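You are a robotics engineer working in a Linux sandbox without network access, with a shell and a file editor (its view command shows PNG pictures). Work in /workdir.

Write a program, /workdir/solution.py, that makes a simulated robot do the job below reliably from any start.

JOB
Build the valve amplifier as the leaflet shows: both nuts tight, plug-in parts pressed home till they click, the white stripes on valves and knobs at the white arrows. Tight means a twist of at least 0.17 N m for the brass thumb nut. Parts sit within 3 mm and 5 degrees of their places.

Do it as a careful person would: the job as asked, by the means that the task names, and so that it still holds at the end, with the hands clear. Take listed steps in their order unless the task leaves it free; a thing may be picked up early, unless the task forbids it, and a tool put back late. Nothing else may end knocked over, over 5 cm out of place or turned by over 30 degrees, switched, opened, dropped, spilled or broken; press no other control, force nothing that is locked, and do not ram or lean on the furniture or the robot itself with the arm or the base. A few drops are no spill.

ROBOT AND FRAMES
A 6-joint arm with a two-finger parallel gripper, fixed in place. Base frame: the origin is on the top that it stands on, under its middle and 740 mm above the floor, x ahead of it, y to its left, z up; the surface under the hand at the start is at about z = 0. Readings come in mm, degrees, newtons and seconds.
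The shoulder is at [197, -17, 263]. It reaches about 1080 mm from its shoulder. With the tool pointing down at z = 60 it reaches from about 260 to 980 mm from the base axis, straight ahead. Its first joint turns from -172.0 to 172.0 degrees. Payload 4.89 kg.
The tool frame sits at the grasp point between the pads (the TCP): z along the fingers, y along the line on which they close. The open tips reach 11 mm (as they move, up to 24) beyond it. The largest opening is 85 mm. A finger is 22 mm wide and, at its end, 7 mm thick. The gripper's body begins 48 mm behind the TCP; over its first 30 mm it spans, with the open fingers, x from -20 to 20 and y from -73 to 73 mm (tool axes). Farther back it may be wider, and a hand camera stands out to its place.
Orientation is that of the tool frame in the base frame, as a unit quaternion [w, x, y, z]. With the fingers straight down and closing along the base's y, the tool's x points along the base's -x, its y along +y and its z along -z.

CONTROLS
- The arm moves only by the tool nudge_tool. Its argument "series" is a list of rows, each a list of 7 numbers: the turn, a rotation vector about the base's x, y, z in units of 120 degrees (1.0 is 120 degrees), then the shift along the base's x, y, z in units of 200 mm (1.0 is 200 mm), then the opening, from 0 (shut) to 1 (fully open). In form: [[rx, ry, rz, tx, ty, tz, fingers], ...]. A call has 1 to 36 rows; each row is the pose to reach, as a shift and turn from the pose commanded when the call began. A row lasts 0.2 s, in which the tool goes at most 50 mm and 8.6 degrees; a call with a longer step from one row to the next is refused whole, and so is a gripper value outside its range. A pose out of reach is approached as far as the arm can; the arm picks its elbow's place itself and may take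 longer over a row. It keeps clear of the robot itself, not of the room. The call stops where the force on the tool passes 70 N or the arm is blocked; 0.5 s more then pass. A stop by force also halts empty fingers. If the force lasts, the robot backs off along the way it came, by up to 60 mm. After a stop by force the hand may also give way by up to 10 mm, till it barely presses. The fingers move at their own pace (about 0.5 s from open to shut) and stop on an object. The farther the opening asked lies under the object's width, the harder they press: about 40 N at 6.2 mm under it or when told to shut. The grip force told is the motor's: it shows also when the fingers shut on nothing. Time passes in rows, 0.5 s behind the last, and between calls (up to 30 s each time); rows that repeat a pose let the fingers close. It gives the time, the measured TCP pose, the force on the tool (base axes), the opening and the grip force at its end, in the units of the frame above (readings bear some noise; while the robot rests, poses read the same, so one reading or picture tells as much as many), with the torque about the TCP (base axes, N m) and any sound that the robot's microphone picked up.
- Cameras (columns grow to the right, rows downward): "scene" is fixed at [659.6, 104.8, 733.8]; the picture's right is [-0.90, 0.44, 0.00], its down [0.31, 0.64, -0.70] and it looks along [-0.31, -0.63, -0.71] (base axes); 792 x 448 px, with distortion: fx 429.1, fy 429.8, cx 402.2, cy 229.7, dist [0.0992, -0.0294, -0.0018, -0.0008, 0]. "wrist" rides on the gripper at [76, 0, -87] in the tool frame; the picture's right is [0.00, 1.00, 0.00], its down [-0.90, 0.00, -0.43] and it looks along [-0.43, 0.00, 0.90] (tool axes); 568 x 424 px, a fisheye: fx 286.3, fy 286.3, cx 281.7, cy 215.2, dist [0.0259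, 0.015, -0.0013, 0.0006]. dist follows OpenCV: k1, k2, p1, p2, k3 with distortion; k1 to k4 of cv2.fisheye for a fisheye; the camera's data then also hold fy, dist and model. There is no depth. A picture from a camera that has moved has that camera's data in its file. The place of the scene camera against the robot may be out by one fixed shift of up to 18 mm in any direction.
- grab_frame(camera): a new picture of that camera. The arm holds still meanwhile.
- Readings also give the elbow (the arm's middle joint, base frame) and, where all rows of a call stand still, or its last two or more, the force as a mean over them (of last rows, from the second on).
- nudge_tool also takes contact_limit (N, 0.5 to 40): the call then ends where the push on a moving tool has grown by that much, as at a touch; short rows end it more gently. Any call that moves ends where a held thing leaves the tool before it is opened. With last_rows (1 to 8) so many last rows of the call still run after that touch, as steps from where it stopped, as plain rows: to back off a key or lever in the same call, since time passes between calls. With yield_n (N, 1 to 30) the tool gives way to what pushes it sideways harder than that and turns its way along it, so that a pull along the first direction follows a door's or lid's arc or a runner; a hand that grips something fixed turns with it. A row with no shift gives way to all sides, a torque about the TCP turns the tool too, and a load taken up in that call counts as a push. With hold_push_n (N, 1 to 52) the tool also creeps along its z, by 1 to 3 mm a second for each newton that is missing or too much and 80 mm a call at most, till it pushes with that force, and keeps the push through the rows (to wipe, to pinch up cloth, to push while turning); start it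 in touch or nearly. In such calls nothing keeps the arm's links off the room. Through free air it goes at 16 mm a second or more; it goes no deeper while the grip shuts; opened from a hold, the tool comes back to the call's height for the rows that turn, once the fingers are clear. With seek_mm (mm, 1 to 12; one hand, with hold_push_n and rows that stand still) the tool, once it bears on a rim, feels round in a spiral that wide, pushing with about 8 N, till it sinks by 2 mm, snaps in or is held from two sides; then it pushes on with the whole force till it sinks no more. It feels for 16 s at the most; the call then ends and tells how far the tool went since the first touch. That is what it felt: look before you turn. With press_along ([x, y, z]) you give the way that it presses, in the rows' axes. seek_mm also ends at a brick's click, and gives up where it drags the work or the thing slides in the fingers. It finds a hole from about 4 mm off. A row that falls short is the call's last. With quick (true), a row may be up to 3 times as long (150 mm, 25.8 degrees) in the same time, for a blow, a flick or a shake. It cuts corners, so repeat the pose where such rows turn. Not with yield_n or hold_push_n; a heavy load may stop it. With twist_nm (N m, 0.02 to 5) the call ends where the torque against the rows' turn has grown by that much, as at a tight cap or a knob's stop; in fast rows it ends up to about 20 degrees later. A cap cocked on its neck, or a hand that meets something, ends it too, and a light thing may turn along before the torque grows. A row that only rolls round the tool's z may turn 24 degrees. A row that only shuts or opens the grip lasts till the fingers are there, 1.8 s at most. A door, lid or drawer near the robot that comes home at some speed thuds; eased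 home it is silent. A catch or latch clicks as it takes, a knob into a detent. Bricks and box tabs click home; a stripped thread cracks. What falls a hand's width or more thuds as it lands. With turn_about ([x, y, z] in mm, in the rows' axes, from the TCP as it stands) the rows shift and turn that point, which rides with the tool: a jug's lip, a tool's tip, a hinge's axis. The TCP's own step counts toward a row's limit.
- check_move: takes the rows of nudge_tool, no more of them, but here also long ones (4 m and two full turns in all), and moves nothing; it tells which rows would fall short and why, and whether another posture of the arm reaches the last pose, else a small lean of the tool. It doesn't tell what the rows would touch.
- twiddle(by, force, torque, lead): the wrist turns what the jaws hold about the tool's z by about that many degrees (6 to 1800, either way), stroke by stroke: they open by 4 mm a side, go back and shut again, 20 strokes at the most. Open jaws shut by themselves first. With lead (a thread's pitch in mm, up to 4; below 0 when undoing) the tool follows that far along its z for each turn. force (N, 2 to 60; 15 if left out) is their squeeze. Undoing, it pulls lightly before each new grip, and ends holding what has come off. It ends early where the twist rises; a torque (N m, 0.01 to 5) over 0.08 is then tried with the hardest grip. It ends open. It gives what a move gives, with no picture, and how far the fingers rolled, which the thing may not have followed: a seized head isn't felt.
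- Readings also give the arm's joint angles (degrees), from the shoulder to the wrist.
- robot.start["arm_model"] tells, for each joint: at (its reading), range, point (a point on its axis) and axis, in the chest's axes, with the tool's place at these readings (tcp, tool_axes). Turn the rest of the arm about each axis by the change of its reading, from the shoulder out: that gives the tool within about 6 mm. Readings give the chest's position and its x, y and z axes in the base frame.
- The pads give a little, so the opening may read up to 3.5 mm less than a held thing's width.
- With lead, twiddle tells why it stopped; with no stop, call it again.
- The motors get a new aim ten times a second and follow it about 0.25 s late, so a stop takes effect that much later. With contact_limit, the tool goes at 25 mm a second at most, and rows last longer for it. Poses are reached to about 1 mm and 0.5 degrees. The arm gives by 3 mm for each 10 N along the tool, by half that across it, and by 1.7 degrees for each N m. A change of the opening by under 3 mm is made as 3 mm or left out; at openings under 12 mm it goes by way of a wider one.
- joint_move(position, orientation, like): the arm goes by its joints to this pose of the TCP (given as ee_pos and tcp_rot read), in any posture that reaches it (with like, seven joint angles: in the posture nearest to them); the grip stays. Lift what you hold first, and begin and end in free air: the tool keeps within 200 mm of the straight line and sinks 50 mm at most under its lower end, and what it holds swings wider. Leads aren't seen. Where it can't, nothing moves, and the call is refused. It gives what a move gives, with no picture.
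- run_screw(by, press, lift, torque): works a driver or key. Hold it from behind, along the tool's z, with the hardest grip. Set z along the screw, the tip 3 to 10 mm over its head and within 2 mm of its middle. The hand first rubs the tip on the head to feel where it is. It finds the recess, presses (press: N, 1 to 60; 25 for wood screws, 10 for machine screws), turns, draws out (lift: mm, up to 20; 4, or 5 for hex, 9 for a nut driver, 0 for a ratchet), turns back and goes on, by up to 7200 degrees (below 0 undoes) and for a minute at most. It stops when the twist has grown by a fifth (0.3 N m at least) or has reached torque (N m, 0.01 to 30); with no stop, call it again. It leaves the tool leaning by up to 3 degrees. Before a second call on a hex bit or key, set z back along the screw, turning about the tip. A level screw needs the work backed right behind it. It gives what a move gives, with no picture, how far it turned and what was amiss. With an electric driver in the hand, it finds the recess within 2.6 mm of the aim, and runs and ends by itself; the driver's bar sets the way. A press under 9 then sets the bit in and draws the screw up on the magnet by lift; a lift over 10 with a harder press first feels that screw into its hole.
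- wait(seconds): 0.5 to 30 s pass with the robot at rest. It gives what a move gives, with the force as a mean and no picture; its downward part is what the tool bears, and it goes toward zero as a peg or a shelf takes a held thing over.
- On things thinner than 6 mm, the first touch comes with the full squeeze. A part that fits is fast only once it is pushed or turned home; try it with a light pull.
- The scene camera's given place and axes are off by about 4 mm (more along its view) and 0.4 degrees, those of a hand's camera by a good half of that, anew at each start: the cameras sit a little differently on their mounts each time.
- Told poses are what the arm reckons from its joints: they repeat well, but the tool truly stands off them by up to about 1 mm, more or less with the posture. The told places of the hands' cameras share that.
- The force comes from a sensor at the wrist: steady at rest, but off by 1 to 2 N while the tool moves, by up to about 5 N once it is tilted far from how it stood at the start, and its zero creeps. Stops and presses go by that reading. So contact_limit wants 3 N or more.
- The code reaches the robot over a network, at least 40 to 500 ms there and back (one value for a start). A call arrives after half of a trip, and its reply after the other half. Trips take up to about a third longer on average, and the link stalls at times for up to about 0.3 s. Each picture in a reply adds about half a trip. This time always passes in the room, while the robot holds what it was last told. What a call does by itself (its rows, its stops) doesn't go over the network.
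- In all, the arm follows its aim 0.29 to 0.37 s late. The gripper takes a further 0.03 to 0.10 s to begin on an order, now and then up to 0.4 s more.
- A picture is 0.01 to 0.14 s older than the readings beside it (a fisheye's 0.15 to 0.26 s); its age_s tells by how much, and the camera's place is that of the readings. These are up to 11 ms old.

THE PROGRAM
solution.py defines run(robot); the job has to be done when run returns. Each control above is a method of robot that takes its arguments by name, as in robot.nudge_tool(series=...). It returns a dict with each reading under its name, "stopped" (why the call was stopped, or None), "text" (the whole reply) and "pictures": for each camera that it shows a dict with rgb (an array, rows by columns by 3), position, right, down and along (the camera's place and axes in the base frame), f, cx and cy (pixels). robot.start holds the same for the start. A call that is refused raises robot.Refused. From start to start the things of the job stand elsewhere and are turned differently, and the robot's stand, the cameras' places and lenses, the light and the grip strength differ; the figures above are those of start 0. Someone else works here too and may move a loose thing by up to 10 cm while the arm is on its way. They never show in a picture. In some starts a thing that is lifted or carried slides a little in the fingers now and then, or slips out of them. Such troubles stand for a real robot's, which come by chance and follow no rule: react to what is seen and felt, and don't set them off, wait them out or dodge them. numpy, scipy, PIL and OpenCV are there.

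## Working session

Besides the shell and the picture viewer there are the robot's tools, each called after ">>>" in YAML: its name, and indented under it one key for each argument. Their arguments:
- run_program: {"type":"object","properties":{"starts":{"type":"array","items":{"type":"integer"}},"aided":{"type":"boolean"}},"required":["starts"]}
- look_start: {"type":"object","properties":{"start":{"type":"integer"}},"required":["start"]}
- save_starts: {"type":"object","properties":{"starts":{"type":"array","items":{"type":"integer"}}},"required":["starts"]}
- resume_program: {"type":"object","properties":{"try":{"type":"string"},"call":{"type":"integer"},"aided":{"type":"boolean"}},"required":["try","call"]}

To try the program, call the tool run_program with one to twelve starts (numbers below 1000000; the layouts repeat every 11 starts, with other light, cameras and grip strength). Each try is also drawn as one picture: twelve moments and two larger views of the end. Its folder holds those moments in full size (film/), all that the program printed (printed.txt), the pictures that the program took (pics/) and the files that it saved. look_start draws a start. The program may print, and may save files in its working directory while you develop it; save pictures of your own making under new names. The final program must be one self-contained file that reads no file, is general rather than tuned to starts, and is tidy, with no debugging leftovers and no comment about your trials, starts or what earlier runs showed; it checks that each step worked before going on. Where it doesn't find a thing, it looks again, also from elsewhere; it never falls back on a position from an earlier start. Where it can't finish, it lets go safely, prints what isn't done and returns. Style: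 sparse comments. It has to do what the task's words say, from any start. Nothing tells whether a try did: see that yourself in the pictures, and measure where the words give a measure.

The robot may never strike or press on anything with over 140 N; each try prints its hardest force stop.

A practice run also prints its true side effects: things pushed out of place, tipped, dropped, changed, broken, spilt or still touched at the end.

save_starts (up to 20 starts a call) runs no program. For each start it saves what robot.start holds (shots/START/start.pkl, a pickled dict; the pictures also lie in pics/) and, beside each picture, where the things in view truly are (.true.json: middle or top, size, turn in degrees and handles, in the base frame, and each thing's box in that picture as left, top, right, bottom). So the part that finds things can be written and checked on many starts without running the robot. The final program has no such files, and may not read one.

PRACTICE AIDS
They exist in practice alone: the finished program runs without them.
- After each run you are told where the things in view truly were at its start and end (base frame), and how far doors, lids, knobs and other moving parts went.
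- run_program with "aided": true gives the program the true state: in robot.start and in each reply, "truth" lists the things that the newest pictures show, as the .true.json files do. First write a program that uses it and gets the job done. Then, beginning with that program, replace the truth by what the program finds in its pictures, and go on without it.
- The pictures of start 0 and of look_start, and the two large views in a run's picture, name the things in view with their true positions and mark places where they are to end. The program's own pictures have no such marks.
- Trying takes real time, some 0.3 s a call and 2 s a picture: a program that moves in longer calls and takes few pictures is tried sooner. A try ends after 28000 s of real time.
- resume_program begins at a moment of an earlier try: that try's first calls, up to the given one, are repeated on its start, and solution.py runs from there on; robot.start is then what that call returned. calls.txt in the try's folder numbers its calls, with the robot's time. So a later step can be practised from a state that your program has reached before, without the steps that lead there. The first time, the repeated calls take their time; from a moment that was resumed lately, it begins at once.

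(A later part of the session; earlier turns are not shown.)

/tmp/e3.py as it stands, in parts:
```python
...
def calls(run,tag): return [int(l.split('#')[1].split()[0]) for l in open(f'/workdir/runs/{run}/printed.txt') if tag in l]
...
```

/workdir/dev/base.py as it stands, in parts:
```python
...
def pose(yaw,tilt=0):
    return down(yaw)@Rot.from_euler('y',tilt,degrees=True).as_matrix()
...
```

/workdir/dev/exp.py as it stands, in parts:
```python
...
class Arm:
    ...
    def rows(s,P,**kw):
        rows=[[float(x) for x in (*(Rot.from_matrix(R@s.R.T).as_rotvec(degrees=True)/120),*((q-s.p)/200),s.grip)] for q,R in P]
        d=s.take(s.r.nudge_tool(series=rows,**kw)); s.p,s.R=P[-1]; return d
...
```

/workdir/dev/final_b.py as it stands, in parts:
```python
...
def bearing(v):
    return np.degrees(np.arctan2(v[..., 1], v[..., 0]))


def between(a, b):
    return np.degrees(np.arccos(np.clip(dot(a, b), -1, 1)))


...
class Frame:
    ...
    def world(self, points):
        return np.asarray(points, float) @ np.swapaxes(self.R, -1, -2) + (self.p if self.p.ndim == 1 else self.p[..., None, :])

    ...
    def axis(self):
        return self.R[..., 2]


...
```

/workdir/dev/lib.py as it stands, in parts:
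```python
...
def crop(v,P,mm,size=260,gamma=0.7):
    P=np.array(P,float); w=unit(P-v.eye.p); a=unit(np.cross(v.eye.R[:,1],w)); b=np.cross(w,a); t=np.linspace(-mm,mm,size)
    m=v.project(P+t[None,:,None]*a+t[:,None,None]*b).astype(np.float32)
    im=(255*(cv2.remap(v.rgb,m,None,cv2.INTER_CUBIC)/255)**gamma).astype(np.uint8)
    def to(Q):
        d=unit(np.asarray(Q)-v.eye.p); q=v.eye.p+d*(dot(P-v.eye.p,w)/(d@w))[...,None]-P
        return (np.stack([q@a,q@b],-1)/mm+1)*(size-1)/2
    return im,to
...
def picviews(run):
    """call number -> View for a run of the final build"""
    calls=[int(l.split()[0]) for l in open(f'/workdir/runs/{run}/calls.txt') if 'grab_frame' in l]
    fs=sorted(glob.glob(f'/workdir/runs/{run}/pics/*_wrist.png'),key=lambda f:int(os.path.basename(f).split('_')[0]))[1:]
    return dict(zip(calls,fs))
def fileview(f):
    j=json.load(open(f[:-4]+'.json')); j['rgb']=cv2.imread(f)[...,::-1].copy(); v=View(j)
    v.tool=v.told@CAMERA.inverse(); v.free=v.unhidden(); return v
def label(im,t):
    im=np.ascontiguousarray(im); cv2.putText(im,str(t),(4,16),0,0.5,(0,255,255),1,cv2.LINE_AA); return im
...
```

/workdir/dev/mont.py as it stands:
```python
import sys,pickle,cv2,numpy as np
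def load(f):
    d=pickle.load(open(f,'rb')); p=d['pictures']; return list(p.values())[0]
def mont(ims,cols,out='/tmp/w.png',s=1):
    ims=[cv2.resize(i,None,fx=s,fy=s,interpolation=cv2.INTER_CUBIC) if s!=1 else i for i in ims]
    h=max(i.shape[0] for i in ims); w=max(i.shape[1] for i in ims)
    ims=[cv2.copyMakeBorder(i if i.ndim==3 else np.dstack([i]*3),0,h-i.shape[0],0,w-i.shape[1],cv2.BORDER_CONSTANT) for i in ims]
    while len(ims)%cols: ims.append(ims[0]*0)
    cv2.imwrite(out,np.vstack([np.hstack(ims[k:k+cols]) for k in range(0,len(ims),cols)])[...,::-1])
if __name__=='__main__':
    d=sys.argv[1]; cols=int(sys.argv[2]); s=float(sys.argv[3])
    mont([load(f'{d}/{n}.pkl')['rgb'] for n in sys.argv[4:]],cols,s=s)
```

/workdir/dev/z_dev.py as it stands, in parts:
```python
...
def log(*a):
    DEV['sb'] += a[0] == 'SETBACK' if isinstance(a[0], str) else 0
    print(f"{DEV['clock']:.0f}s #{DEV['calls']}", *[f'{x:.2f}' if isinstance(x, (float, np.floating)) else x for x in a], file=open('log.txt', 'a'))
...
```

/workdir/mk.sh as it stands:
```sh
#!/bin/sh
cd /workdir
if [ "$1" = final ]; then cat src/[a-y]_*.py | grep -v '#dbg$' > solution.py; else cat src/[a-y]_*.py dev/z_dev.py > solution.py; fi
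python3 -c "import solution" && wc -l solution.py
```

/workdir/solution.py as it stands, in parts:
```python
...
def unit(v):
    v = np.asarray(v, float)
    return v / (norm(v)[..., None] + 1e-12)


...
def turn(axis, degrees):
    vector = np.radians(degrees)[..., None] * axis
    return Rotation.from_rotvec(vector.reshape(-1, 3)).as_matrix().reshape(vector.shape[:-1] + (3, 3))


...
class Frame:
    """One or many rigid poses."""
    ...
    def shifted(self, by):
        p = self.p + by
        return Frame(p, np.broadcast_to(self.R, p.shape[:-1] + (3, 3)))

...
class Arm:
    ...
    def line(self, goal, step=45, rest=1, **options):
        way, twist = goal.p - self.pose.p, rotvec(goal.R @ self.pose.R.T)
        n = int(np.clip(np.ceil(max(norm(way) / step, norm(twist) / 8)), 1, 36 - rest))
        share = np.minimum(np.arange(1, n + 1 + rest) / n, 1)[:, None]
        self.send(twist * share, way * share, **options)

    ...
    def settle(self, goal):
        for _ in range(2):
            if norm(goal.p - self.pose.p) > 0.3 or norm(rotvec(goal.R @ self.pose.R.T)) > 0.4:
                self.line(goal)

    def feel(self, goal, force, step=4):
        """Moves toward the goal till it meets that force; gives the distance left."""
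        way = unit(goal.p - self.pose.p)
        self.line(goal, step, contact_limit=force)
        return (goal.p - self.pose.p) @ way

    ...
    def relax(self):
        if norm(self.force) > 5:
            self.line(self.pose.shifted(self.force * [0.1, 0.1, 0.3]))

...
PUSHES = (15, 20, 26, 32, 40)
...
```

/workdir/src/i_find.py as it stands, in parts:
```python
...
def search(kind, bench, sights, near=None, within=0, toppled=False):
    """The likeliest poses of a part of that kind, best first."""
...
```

```bash
cd /workdir; cat > /tmp/s6.py <<'E'
exec(open('/workdir/dev/lib.py').read())
run,a,b=sys.argv[1],int(sys.argv[2]),int(sys.argv[3])
D=picviews(run); L={int(l.split()[0]):l.split()[1:] for l in open(f'/workdir/runs/{run}/calls.txt')}
prev=0
for c in sorted(D):
    if a<c<b:
        v=fileview(D[c]); print(c,L[c][0],''.join(L[k][2][0] for k in range(prev+1,c)),v.tool.p.round(1),v.tool.axis.round(2),round(bearing(v.tool.R[:,0])))
    prev=c
E
grep -n twiddle runs/029_start209/calls.txt | tail -1; python3 /tmp/s6.py 029_start209 175 262
```

```text
226:226 710.7 s twiddle
177 349.1 cnn [ 427.2 -782.6   48.1] [ 0.01  0.   -1.  ] 105
187 363.4 nnnnnnnnn [ 267.6 -682.8  157.9] [ 0.01 -0.   -1.  ] 94
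189 365.2 n [ 267.7 -683.2  142.8] [-0.   -0.01 -1.  ] 94
201 523.2 nnnntttnnnn [ 236.6 -752.9  185.6] [-0.   -0.07 -1.  ] 90
203 528.2 n [ 188.1 -834.1  174.8] [ 0.19  0.19 -0.96] -135
207 539.1 cnn [ 237.3 -785.2   47.7] [-0. -0. -1.] 90
217 553.7 nnnnnnnnn [ 477.9 -671.   158. ] [ 0.  0. -1.] 109
219 555.5 n [ 477.4 -671.5  143.4] [-0. -0. -1.] 108
231 718.2 nnnntttnnnn [  55.5 -432.8  139.7] [-0.05 -0.05 -1.  ] 45
233 722.8 n [  50.3 -448.5  139.8] [-0.01  0.06 -1.  ] -75
238 736.3 cnnn [  53.5 -441.9   63. ] [-0.13  0.12 -0.98] 135
247 750.5 nnnnnnnn [ 374.2 -693.1  177. ] [-0.06  0.16 -0.98] 109
249 753.7 n [ 373.6 -692.6  128.7] [-0.06  0.17 -0.98] 109
```

```bash
cd /workdir; python3 /tmp/s6.py 029_start209 240 310; sed -n 249,275p runs/029_start209/calls.txt | tr '\n' ';'; cat > /tmp/s7.py <<'E'
exec(open('/workdir/dev/lib.py').read())
D=picviews(sys.argv[1]); ims=[]
for c in map(int,sys.argv[2:]):
    c=min(k for k in D if k>=c); ims.append(label((255*(fileview(D[c]).rgb/255)**0.7).astype(np.uint8),c))
ims+=[0*ims[0]]*(-len(ims)%3)
cv2.imwrite('/tmp/w.png',np.vstack([np.hstack(ims[i:i+3]) for i in range(0,len(ims),3)])[...,::-1])
E
python3 /tmp/s7.py 029_start209 233 238 247 249 250 272
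```

```text
247 750.5 nnnnnnnn [ 374.2 -693.1  177. ] [-0.06  0.16 -0.98] 109
249 753.7 n [ 373.6 -692.6  128.7] [-0.06  0.17 -0.98] 109
267 785.8 nnnnnnnnnnnnnnnnn [ 364.  -653.8  201.6] [ 0.02 -0.06 -1.  ] 105
269 791.1 n [ 353.5 -775.4  187.6] [ 0.07  0.26 -0.96] -105
272 800.1 nn [ 457.5 -694.9  188.7] [-0.27 -0.   -0.96] 0
274 803.8 n [ 550.3 -447.   344.9] [-0.   -0.01 -1.  ] 48
276 805.5 n [ 549.9 -327.2  345.5] [-0.  0. -1.] 56
278 809.4 n [ 188.9 -687.3  344.9] [ 0.  0. -1.] 11
280 811.8 n [ 130.1 -687.2  345.1] [ 0.01 -0.   -1.  ] 51
282 813.6 n [ 129.5 -806.1  344.8] [-0.  0. -1.] 51
284 816.6 n [ 310.6 -507.6  345.7] [ 0. -0. -1.] 116
286 819.6 n [ 549.2 -507.2  344.8] [-0. -0. -1.] 179
288 821.4 n [ 669.  -506.7  344.2] [-0.  0. -1.] -175
290 823.5 n [ 609.8 -627.   345. ] [-0. -0. -1.] 177
292 825.7 n [ 429.4 -566.7  345. ] [-0.01 -0.   -1.  ] -147
294 828.3 n [ 189.4 -687.4  344.8] [-0.   -0.01 -1.  ] -169
296 830.3 n [  69.9 -747.2  345.4] [ 0.  0. -1.] -179
298 833.1 n [  69.8 -446.7  344.8] [-0.01  0.01 -1.  ] 136
300 837.1 n [ 549.7 -327.3  345.5] [ 0.   -0.01 -1.  ] -123
302 842.4 n [ 196.6 -347.3  187.8] [ 0.06  0.26 -0.96] -105
305 851.0 nn [ 298.7 -246.3  188.1] [-0.26 -0.07 -0.96] 15
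307 853.0 n [ 298.6 -289.8  188.4] [-0.26  0.07 -0.96] -15
309 857.2 n [ 129.8 -447.2  345. ] [-0. -0. -1.] 54
249 753.7 s grab_frame;250 755.3 s nudge_tool;251 756.5 s nudge_tool;252 757.7 s nudge_tool;253 759.3 s nudge_tool;254 761.4 s nudge_tool;255 763.5 s nudge_tool;256 765.8 s nudge_tool;257 769.2 s nudge_tool;258 772.6 s nudge_tool;259 773.8 s nudge_tool;260 777.1 s nudge_tool;261 778.3 s nudge_tool;262 780.1 s nudge_tool;263 781.7 s nudge_tool;264 782.9 s nudge_tool;265 784.2 s nudge_tool;266 785.7 s nudge_tool;267 785.8 s grab_frame;268 791.0 s nudge_tool;269 791.1 s grab_frame;270 795.8 s nudge_tool;271 800.0 s nudge_tool;272 800.1 s grab_frame;273 803.6 s nudge_tool;274 803.8 s grab_frame;275 805.4 s nudge_tool;
```

View /tmp/w.png

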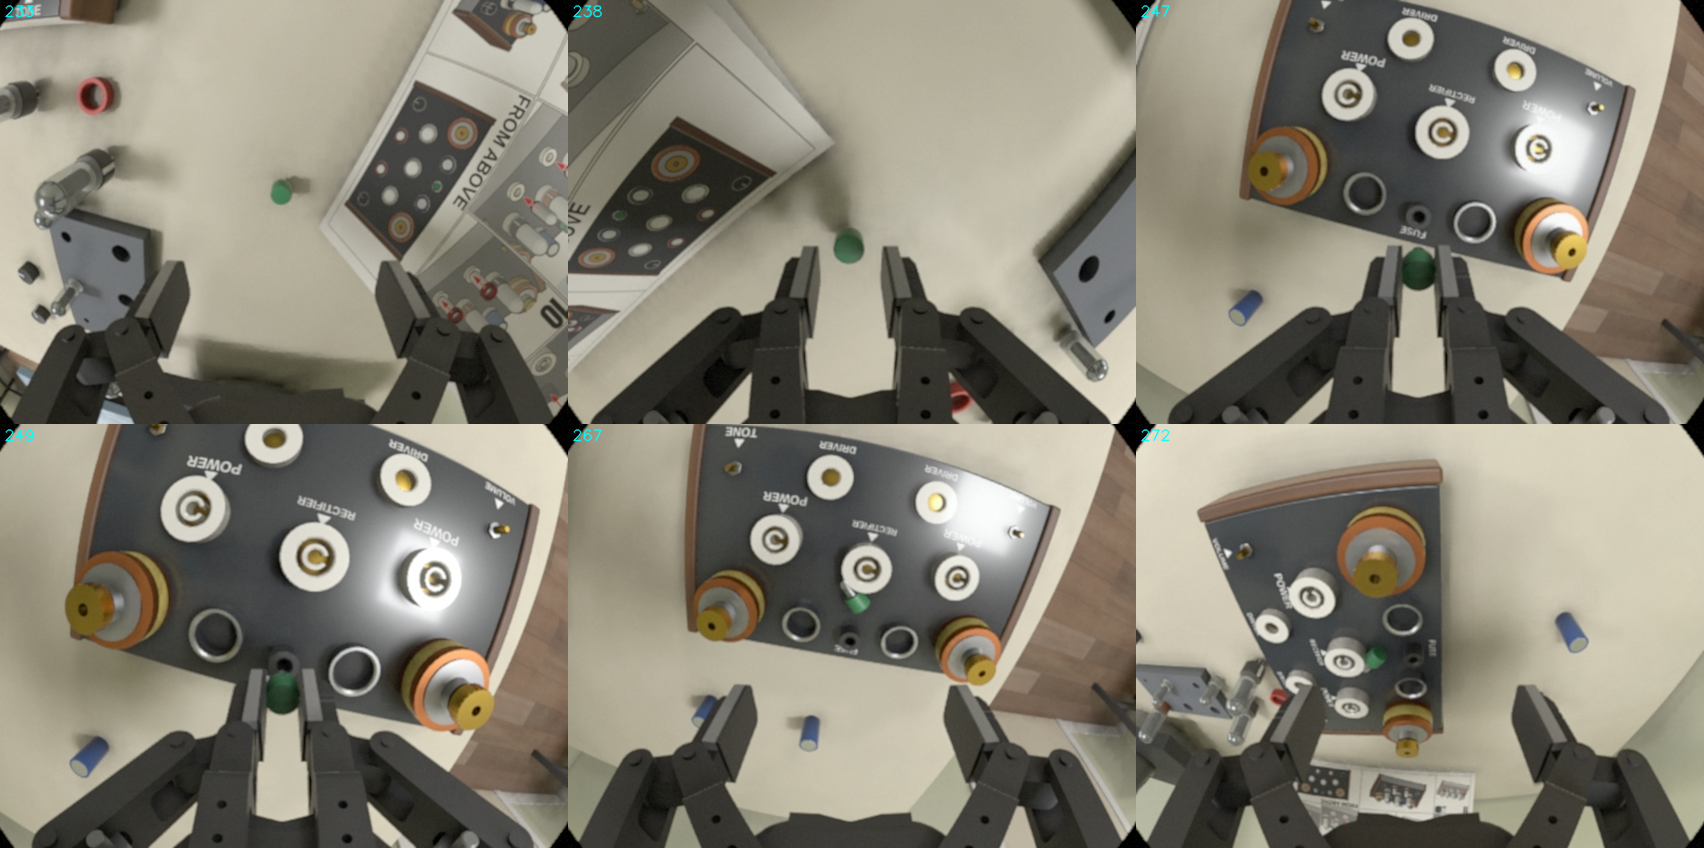

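```bash
cd /workdir; cat > /tmp/s8.py <<'E'
exec(open('/workdir/dev/lib.py').read())
ims=[]
def held(run,c,dz=0):
    v=fileview(picviews(run)[c]); return label(crop(v,v.tool.world([0,0,20+dz]),32,340,0.6)[0],f'{run[-3:]} {c} {v.tool.p[2]:.0f} p{between(-v.tool.axis,Z):.0f}')
ims=[held('029_start209',238,25),held('029_start209',247),held('029_start209',249)]
v=fileview(picviews('029_start209')[267]); ims.append(crop(v,[372,-668,62],40,340,0.6)[0])
for run in ('029_start208','029_start210','029_start206','029_start207'):
    last=max(int(l.split()[0]) for l in open(f'/workdir/runs/{run}/calls.txt') if 'twiddle' in l)
    D=picviews(run)
    for c in sorted(D):
        if c>last and 120<fileview(D[c]).tool.p[2]<133: ims.append(held(run,c)); break
cv2.imwrite('/tmp/w.png',np.vstack([np.hstack(ims[:4]),np.hstack(ims[4:8])])[...,::-1])
E
python3 /tmp/s8.py
```

```text
(no output)
```

View /tmp/w.png

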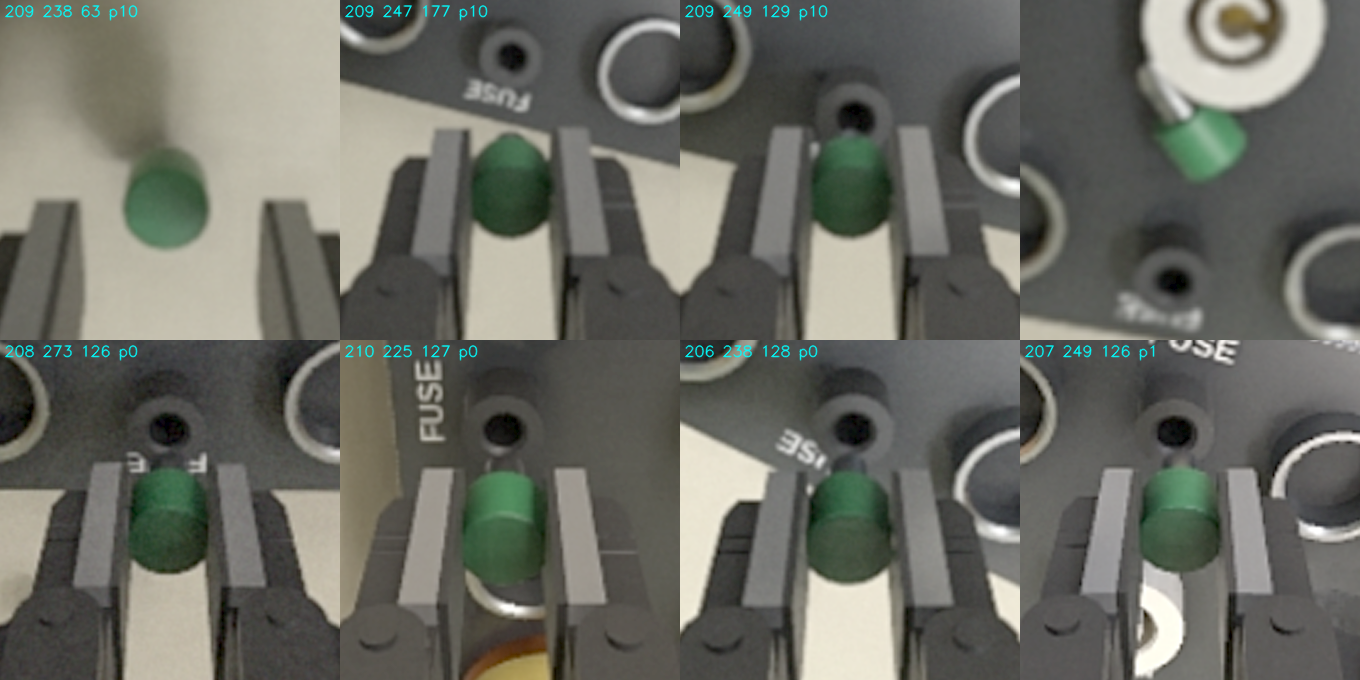

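```bash
cd /workdir; cat > dev/x_fuse.py <<'E'

def _run(robot):
    arm = Arm(robot); arm.asked = 0
    goal = arm.pose.shifted(-18.5 * Z)
    def tell(what):
        d = robot.grab_frame(camera='wrist')
        log(what, arm.pose.p - goal.p, arm.force, arm.opening, arm.heard, arm.stopped, [(t['centre'], t['tilt']) for t in d['truth'] if 'fuse' in t['name'] or 'chassis' in t['name']])
    log(goal.p); tell('above')
    arm.feel(goal.shifted(-2 * Z), 4, 3); tell('feel4')
    if (arm.pose.p - goal.p)[2] > 1.5:
        arm.feel(goal.shifted(-4 * Z), 10, 2); tell('feel10')
    for force in PUSHES:
        if arm.heard: break
        arm.relax()
        arm.feel(arm.pose.shifted(-((arm.pose.p - goal.p)[2] + 2 + 0.5 * force) * Z), force, 1.5); tell(force)
E
./mk.sh; cat dev/x_fuse.py >> solution.py
```

```text
2078 solution.py
```

>>> resume_program:
  try: "029_start209"
  call: 252
  aided: true

```text
start 209: the program ran to its end; ended at 779 s after 16 calls; force stops 0; side effects: amp chassis is still touched; amp fuse is still touched; picture: runs/030_start209/film.png
truly, at the start (base frame, mm): amplifier chassis middle [370.0, -625.0, 52.0], turned -177.0 degrees; ring transformer middle [189.0, -964.0, 14.0], turned -25.0 degrees; clamp plate middle [139.0, -522.0, 6.0], turned -172.0 degrees; ring transformer middle [88.0, -858.0, 14.0], turned -10.0 degrees; clamp plate middle [111.0, -644.0, 6.0], turned -136.0 degrees; red damper ring middle [492.0, -165.0, 6.0], turned -84.0 degrees; red damper ring middle [220.0, -480.0, 6.0], turned 99.0 degrees; brass thumb nut middle [428.0, -783.0, 7.0], turned -50.0 degrees; brass thumb nut middle [238.0, -785.0, 7.0], turned -158.0 degrees; power valve middle [295.0, -472.0, 46.0], turned 20.0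 degrees; driver valve middle [254.0, -374.0, 29.0], turned 103.0 degrees; blue capacitor middle [366.0, -868.0, 23.0], turned -78.0 degrees; black knob middle [350.0, -236.0, 9.0], turned 81.0 degrees; power valve middle [208.0, -422.0, 46.0], turned -73.0 degrees; driver valve middle [254.0, -265.0, 42.0], turned 90.0 degrees; blue capacitor middle [219.0, -875.0, 23.0], turned -107.0 degrees
truly, at the end (base frame, mm): amplifier chassis middle [370.0, -625.0, 52.0], turned -177.0 degrees; ring transformer middle [479.0, -671.0, 72.0], turned 19.0 degrees; clamp plate middle [478.0, -671.0, 92.0], turned -162.0 degrees; ring transformer middle [268.0, -682.0, 72.0], turned 23.0 degrees; clamp plate middle [268.0, -683.0, 92.0], turned -132.0 degrees; red damper ring middle [492.0, -165.0, 6.0], turned -84.0 degrees; red damper ring middle [220.0, -480.0, 6.0], turned 99.0 degrees; brass thumb nut middle [268.0, -683.0, 104.0], turned 135.0 degrees; brass thumb nut middle [478.0, -671.0, 104.0], turned 54.0 degrees; power valve middle [295.0, -472.0, 46.0], turned 20.0 degrees; driver valve middle [254.0, -374.0, 29.0], turned 103.0 degrees; blue capacitor middle [366.0, -868.0, 23.0], turned -78.0 degrees; black knob middle [350.0, -236.0, 9.0], turned 81.0 degrees; power valve middle [208.0, -422.0, 46.0], turned -73.0 degrees; driver valve middle [254.0, -265.0, 42.0], turned 90.0 degrees; blue capacitor middle [219.0, -875.0, 23.0], turned -107.0 degrees
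```

```bash
cd /workdir; cut -c1-220 runs/030_start209/log.txt; cat > /tmp/s9.py <<'E'
exec(open('/workdir/dev/lib.py').read())
fs=sorted(glob.glob(f'/workdir/runs/{sys.argv[1]}/pics/*_wrist.png'),key=lambda f:int(os.path.basename(f).split('_')[0]))[-8:]
ims=[]
for f in fs:
    v=fileview(f); ims.append(label(crop(v,v.tool.world([0,0,22]),30,320,0.6)[0],os.path.basename(f)))
ims+=[0*ims[0]]*(8-len(ims))
cv2.imwrite('/tmp/w.png',np.vstack([np.hstack(ims[:4]),np.hstack(ims[4:8])])[...,::-1])
E
python3 /tmp/s9.py 030_start209
```

```text
0s #0 [ 374.5 -692.8  101.6]
0s #1 above [ 0.   0.  18.5] [ 0.  -0.6 -0.7] 15.60  None [([370.0, -625.0, 52.0], 0)]
760s #3 feel4 [-0.1  0.3 11.2] [-0.8 -0.1 -0.4] 15.60  stopped in row 5: the force on the tool changed by as much as was asked; the commanded pose now lies on the row's line, as far along as the tool got [([370.0, -625.0
762s #5 feel10 [ 0.2 -0.3  4.3] [-0.3 -1.6  0. ] 15.60  stopped in row 8: the force on the tool changed by as much as was asked; the commanded pose now lies on the row's line, as far along as the tool got [([370.0, -625.
764s #7 15 [ 0.2 -0.4  3.8] [-0.3 -0.2  0.2] 15.60  stopped in row 7: the force on the tool changed by as much as was asked; the commanded pose now lies on the row's line, as far along as the tool got [([370.0, -625.0, 5
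767s #9 20 [ 0.2 -0.6  3.6] [-0.9 -0.4  0.4] 15.60  stopped in row 8: the force on the tool changed by as much as was asked; the commanded pose now lies on the row's line, as far along as the tool got [([370.0, -625.0, 5
770s #11 26 [ 0.7 -2.  -1.9] [ 0.1 -0.6  0.3] 16.00  stopped in row 14: the force on the tool changed by as much as was asked; the commanded pose now lies on the row's line, as far along as the tool got [([370.0, -625.0,
774s #13 32 [ 1.1 -3.  -4.6] [-1.5  6.  28. ] 15.60  None [([370.0, -625.0, 52.0], 0)]
778s #16 40 [ 1.3 -3.  -4.8] [-3.3  8.5 45.5] 15.60  None [([370.0, -625.0, 52.0], 0)]
778s #16 END cpu 0.87
```

View /tmp/w.png

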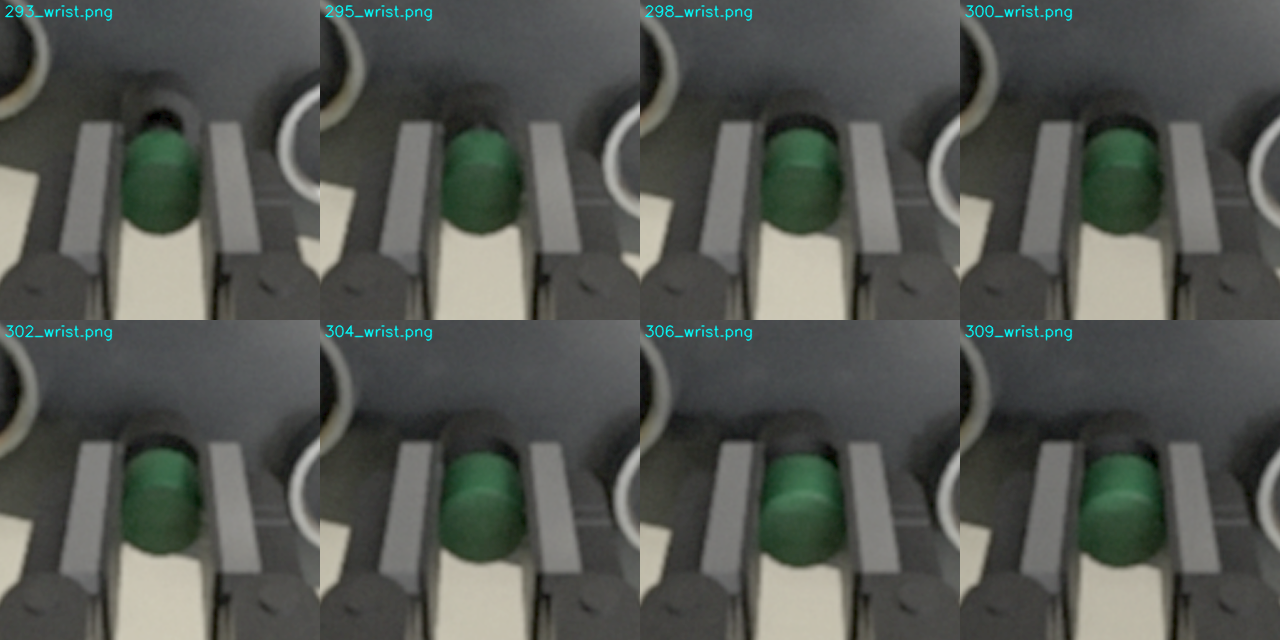

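```bash
cd /workdir; cat > /tmp/l1.py <<'E'
import glob,re,sys
kind=sys.argv[1]
for f in sorted(glob.glob('/workdir/runs/02[0-4]*/log.txt')):
    L=open(f).read().split('\n')
    for i,l in enumerate(L):
        if ' IN '+kind in l:
            j=max(k for k in range(i) if ' plan True' in L[k]); rows=re.search(r'\[(.*?)\]',L[j])[1].split()
            at=[re.findall(r'-?\d+\.\d*',m.split(' at ')[1])[:3] for m in L[j:i] if '  at ' in m]
            seq=[]
            for a in at:
                s=f'{float(a[2]):.1f}'
                if not seq or seq[-1]!=s: seq.append(s)
            print(f[14:26],'pitch',rows[1],'z',*seq,'F',*[m.split('pressed ')[1].split()[0] for m in L[j:i] if 'pressed' in m],'end',l.split(kind)[1].split()[-2],'gf',[m.split()[-1] for m in L[j:i] if ' grip ' in m])
E
python3 /tmp/l1.py 'fuse carrier'
```

```text
020_start24/ pitch 20. z 9.7 2.4 F 15 end -2.30 gf ['38.80']
021_start16/ pitch 0. z 7.6 3.7 F 15 end -0.80 gf ['33.70']
021_start18/ pitch 0. z 11.1 3.8 F 15 end -0.80 gf ['33.10']
021_start19/ pitch 0. z 11.0 2.4 F 15 end -0.60 gf ['35.70']
021_start24/ pitch 10. z 10.5 4.1 F 15 end -0.70 gf ['38.50']
023_start25/ pitch 0. z 11.9 4.2 F 15 end -0.15 gf ['31.30']
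023_start26/ pitch 0. z 8.1 2.7 F 15 end -1.40 gf ['35.60']
023_start33/ pitch 10. z 11.2 4.2 F 15 end -0.30 gf ['43.00']
023_start34/ pitch 0. z 8.5 3.8 F 15 end -0.70 gf ['35.10']
024_start28/ pitch 0. z 10.5 3.4 F 15 end -0.80 gf ['31.20']
024_start31/ pitch 0. z 11.0 3.8 F 15 end -0.50 gf ['36.00']
024_start32/ pitch 0. z 10.8 3.1 F 15 end -0.70 gf ['36.10']
```

```bash
cd /workdir; cat > dev/x_fuse.py <<'E'

def _run(robot):
    arm = Arm(robot); arm.asked = 0
    goal0 = arm.pose.shifted(-18.5 * Z); side = unit(goal0.R[:, 0] * [1, 1, 0]); across = np.cross(Z, side)
    foot = np.array([*(goal0.p + 24 * goal0.axis - 2 * side)[:2], 59.5])
    def tell(*what):
        d = arm.pose.p - goal0.p
        log(*what, np.array([d @ side, d @ across, d[2]]), np.array([arm.force @ side, arm.force @ across, arm.force[2]]), arm.opening, arm.heard, 'STOP' * bool(arm.stopped))
    for dx, dy, tilt in ((0, 0, 0), (0.8, 0, 0), (-0.8, 0, 0), (0, 0.8, 0), (0, -0.8, 0), (0, 0, 3), (0, 0, -3)):
        goal = (Frame(foot, turn(across, float(tilt))) @ Frame(-foot) @ goal0).shifted(dx * side + dy * across)
        arm.heard = ''
        arm.line(goal.shifted(18.5 * Z), 6); arm.settle(goal.shifted(18.5 * Z)); tell('---', dx, dy, tilt)
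        for z in (8, 3, -1):
            arm.line(goal.shifted(z * Z), 2, rest=3); tell(z)
            if arm.heard: break
        arm.line(goal.shifted(22 * Z), 3, rest=1); tell('out')
E
./mk.sh; cat dev/x_fuse.py >> solution.py
```

```text
2078 solution.py
```

>>> resume_program:
  try: "029_start209"
  call: 252
  aided: true

```text
start 209: the program ran to its end; ended at 845 s after 47 calls; force stops 0; side effects: amp fuse is still touched; picture: runs/031_start209/film.png
truly, at the start (base frame, mm): amplifier chassis middle [370.0, -625.0, 52.0], turned -177.0 degrees; ring transformer middle [189.0, -964.0, 14.0], turned -25.0 degrees; clamp plate middle [139.0, -522.0, 6.0], turned -172.0 degrees; ring transformer middle [88.0, -858.0, 14.0], turned -10.0 degrees; clamp plate middle [111.0, -644.0, 6.0], turned -136.0 degrees; red damper ring middle [492.0, -165.0, 6.0], turned -84.0 degrees; red damper ring middle [220.0, -480.0, 6.0], turned 99.0 degrees; brass thumb nut middle [428.0, -783.0, 7.0], turned -50.0 degrees; brass thumb nut middle [238.0, -785.0, 7.0], turned -158.0 degrees; power valve middle [295.0, -472.0, 46.0], turned 20.0 degrees; driver valve middle [254.0, -374.0, 29.0], turned 103.0 degrees; blue capacitor middle [366.0, -868.0, 23.0], turned -78.0 degrees; black knob middle [350.0, -236.0, 9.0], turned 81.0 degrees; power valve middle [208.0, -422.0, 46.0], turned -73.0 degrees; driver valve middle [254.0, -265.0, 42.0], turned 90.0 degrees; blue capacitor middle [219.0, -875.0, 23.0], turned -107.0 degrees
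truly, at the end (base frame, mm): amplifier chassis middle [370.0, -625.0, 52.0], turned -177.0 degrees; ring transformer middle [479.0, -671.0, 72.0], turned 19.0 degrees; clamp plate middle [478.0, -671.0, 92.0], turned -162.0 degrees; ring transformer middle [268.0, -682.0, 72.0], turned 23.0 degrees; clamp plate middle [268.0, -683.0, 92.0], turned -132.0 degrees; red damper ring middle [492.0, -165.0, 6.0], turned -84.0 degrees; red damper ring middle [220.0, -480.0, 6.0], turned 99.0 degrees; brass thumb nut middle [268.0, -683.0, 104.0], turned 135.0 degrees; brass thumb nut middle [478.0, -671.0, 104.0], turned 54.0 degrees; power valve middle [295.0, -472.0, 46.0], turned 20.0 degrees; driver valve middle [254.0, -374.0, 29.0], turned 103.0 degrees; blue capacitor middle [366.0, -868.0, 23.0], turned -78.0 degrees; black knob middle [350.0, -236.0, 9.0], turned 81.0 degrees; power valve middle [208.0, -422.0, 46.0], turned -73.0 degrees; driver valve middle [254.0, -265.0, 42.0], turned 90.0 degrees; blue capacitor middle [219.0, -875.0, 23.0], turned -107.0 degrees
```

```bash
cd /workdir; cut -c1-220 runs/031_start209/log.txt
```

```text
759s #1 --- 0 0 0 [ 0.06 -0.13 18.5 ] [-0.45  0.57 -0.8 ] 15.60  
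762s #2 8 [ 0.03 -0.22 10.4 ] [3.25 1.26 4.7 ] 15.60  
764s #3 3 [-0.19  0.06  4.6 ] [ 1.52 -0.18  8.3 ] 15.60  
766s #4 -1 [ 0.03  0.1  -0.1 ] [ 3.19  0.75 10.9 ] 15.60 snap 
768s #5 HEARD pop
768s #5 out [-0.25  0.19 16.9 ] [-0.1   0.35 -1.5 ] 15.60 snappop 
772s #8 --- 0.80 0 0 [ 0.92 -0.4  17.8 ] [-0.35  0.53 -1.3 ] 15.60  
774s #9 8 [ 0.38 -0.12  9.8 ] [-1.24  0.72  2.8 ] 15.60  
776s #10 3 [0.16 0.16 5.  ] [-1.57 -0.96  7.  ] 15.60  
778s #11 -1 [ 0.54 -0.28 -0.2 ] [-2.51  1.02  7.6 ] 15.60 snap 
781s #12 HEARD pop
781s #12 out [ 2.49  0.56 17.6 ] [-0.57  0.5  -1.3 ] 15.60 snappop 
785s #15 --- -0.80 0 0 [-1.49  0.27 17.9 ] [-0.16  0.47 -0.9 ] 15.60  
787s #16 8 [-1.39  0.24 13.9 ] [ 1.68 -0.33 11.6 ] 15.60  
790s #17 3 [-0.92  0.09  9.2 ] [ 3.91  1.04 24.6 ] 16.00  
792s #18 -1 [ 0.38  0.19 -1.2 ] [ 9.83  1.13 25.9 ] 15.60  
795s #19 out [-0.98 -0.42  9.8 ] [-0.42  0.98 -1.1 ] 15.60  
798s #22 --- 0 0.80 0 [-0.39  1.07 18.6 ] [-0.42  0.98 -1.3 ] 15.60  
801s #23 8 [0.22 0.03 8.5 ] [-0.32  0.95 -0.6 ] 15.60  
803s #24 3 [-0.42  1.29  2.3 ] [-0.26  0.5  -0.3 ] 15.60  
805s #25 -1 [ 0.34  0.41 -0.7 ] [-0.42  0.98 -0.8 ] 15.60  
808s #26 out [ 0.15  1.11 22.2 ] [-0.39  0.76 -1.9 ] 15.60  
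811s #29 --- 0 -0.80 0 [ 0.16 -0.79 19.4 ] [-0.42  0.66 -1.  ] 15.60  
814s #30 8 [ 0.07 -1.07  8.  ] [-0.1   0.66 -0.3 ] 15.60  
816s #31 3 [-0.66 -0.73  2.3 ] [-0.86  0.91 -0.3 ] 15.60  
817s #32 -1 [-0.31 -0.64 -0.6 ] [-0.26  0.5  -0.1 ] 15.60  
820s #33 out [ 0.32 -0.95 22.1 ] [-0.96  0.94 -1.1 ] 15.60  
824s #36 --- 0 0 3 [ 1.81 -0.59 18.2 ] [-0.16  0.47 -0.5 ] 15.60  
826s #37 8 [ 2.57 -0.52  8.1 ] [-0.16  0.47 -0.8 ] 15.60  
828s #38 3 [2.21 0.65 4.  ] [-0.23  0.6  -0.2 ] 15.60  
830s #39 -1 [ 1.86  0.55 -0.9 ] [-0.22  0.28 -0.5 ] 15.60  
833s #40 out [ 2.47  0.15 21.6 ] [-0.2   0.69 -1.4 ] 15.60  
836s #43 --- 0 0 -3 [-2.12 -0.05 18.3 ] [-0.98  0.21  0.  ] 15.60  
839s #44 8 [-2.81 -0.56  8.3 ] [-0.61  0.72 -0.3 ] 15.60  
841s #45 3 [-1.99  0.02  2.5 ] [-0.39  1.07 -0.4 ] 15.60  
843s #46 -1 [-2.02 -0.08 -0.6 ] [-0.42  0.66 -0.3 ] 15.60  
845s #47 out [-2.37  0.14 20.7 ] [-0.8   0.78 -1.4 ] 15.60  
845s #47 END cpu 0.35
```

```bash
cd /workdir; for k in capacitor 'driver valve' 'power valve' rectifier knob; do echo "$k: $(python3 /tmp/l1.py "$k" | sed 's/.*pitch \([-0-9]*\).*F \(.*\) end.*/p\1:\2/' | sort | uniq -c | tr -s ' ' | tr '\n' ';')"; done; python3 /tmp/l1.py capacitor | sed 's/.* z //; s/gf.*//' | head -8 | tr '\n' ';'; python3 /tmp/l1.py 'driver valve' | sed 's/.* z //; s/gf.*//' | head -8 | tr '\n' ';'; sed -n 1,22p src/e_chassis.py
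```

```text
capacitor:  2 p-10:20; 1 p-20:20; 18 p0:20; 1 p10:20;
driver valve:  1 p-20:20 26; 2 p0:20; 14 p0:20 26; 3 p10:20 26; 2 p20:20 26; 1 p32:20 26;
power valve:  18 p-10:26; 1 p-10:26 26; 3 p-20:26; 2 p-32:26; 2 p0:26;
rectifier:  3 p-10:26; 4 p-32:26; 5 p0:26;
knob:  22 p0:20; 1 p10:20;
6.8 4.9 F 20 end 0.10 ;9.8 4.5 F 20 end -0.10 ;6.7 4.3 F 20 end 0.00 ;8.6 4.2 F 20 end -0.50 ;8.6 4.4 F 20 end -0.00 ;6.7 4.4 F 20 end -0.40 ;6.4 3.7 F 20 end -0.72 ;9.5 4.2 F 20 end 0.00 ;1.1 F 20 26 end -0.00 ;1.1 F 20 26 end -0.10 ;1.3 F 20 26 end 0.10 ;1.1 F 20 26 end -0.30 ;1.3 1.2 F 20 26 end 0.10 ;1.2 1.1 F 20 26 end 0.10 ;1.4 1.3 F 20 26 end 0.20 ;1.3 1.2 F 20 26 end 0.10 ;# ---------------------------------------------------------------- the chassis

SOCKETS = np.array([(0, 0, 73), (72, -10, 73), (-72, -10, 73), (40, -62, 67), (-40, -62, 67)], float)


def spot_chassis(views):
    """The rough pose of the chassis, by the pattern of its five white sockets."""
    cell, reach = 2.5, 1000
    ticks = np.arange(-reach, reach, cell)
    plane = np.stack([*np.meshgrid(ticks, ticks), np.full((len(ticks),) * 2, 69.0)], -1)
    r = np.hypot(*np.mgrid[-14:15, -14:15]) * cell
    ring, around = [(k / k.sum()).astype(np.float32) for k in ((r > 9) & (r < 17), (r > 24) & (r < 33))]
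    best = (0.0, None)
    for view in views:
        whiteness = np.float32(view.rgb.min(-1)) + 25
        top = np.concatenate([sample(whiteness, view.project(band)) for band in np.array_split(plane, 16)])
        seen = cv2.erode(np.uint8(top > 24), np.ones((25, 25), np.uint8))
        top = np.log(top + 1)
        white = np.tanh(np.maximum(cv2.filter2D(top, -1, ring) - cv2.filter2D(top, -1, around), 0) / 0.7) * seen
        rows, cols = np.nonzero(white > 0.4)
        if not len(rows):
            continue
```

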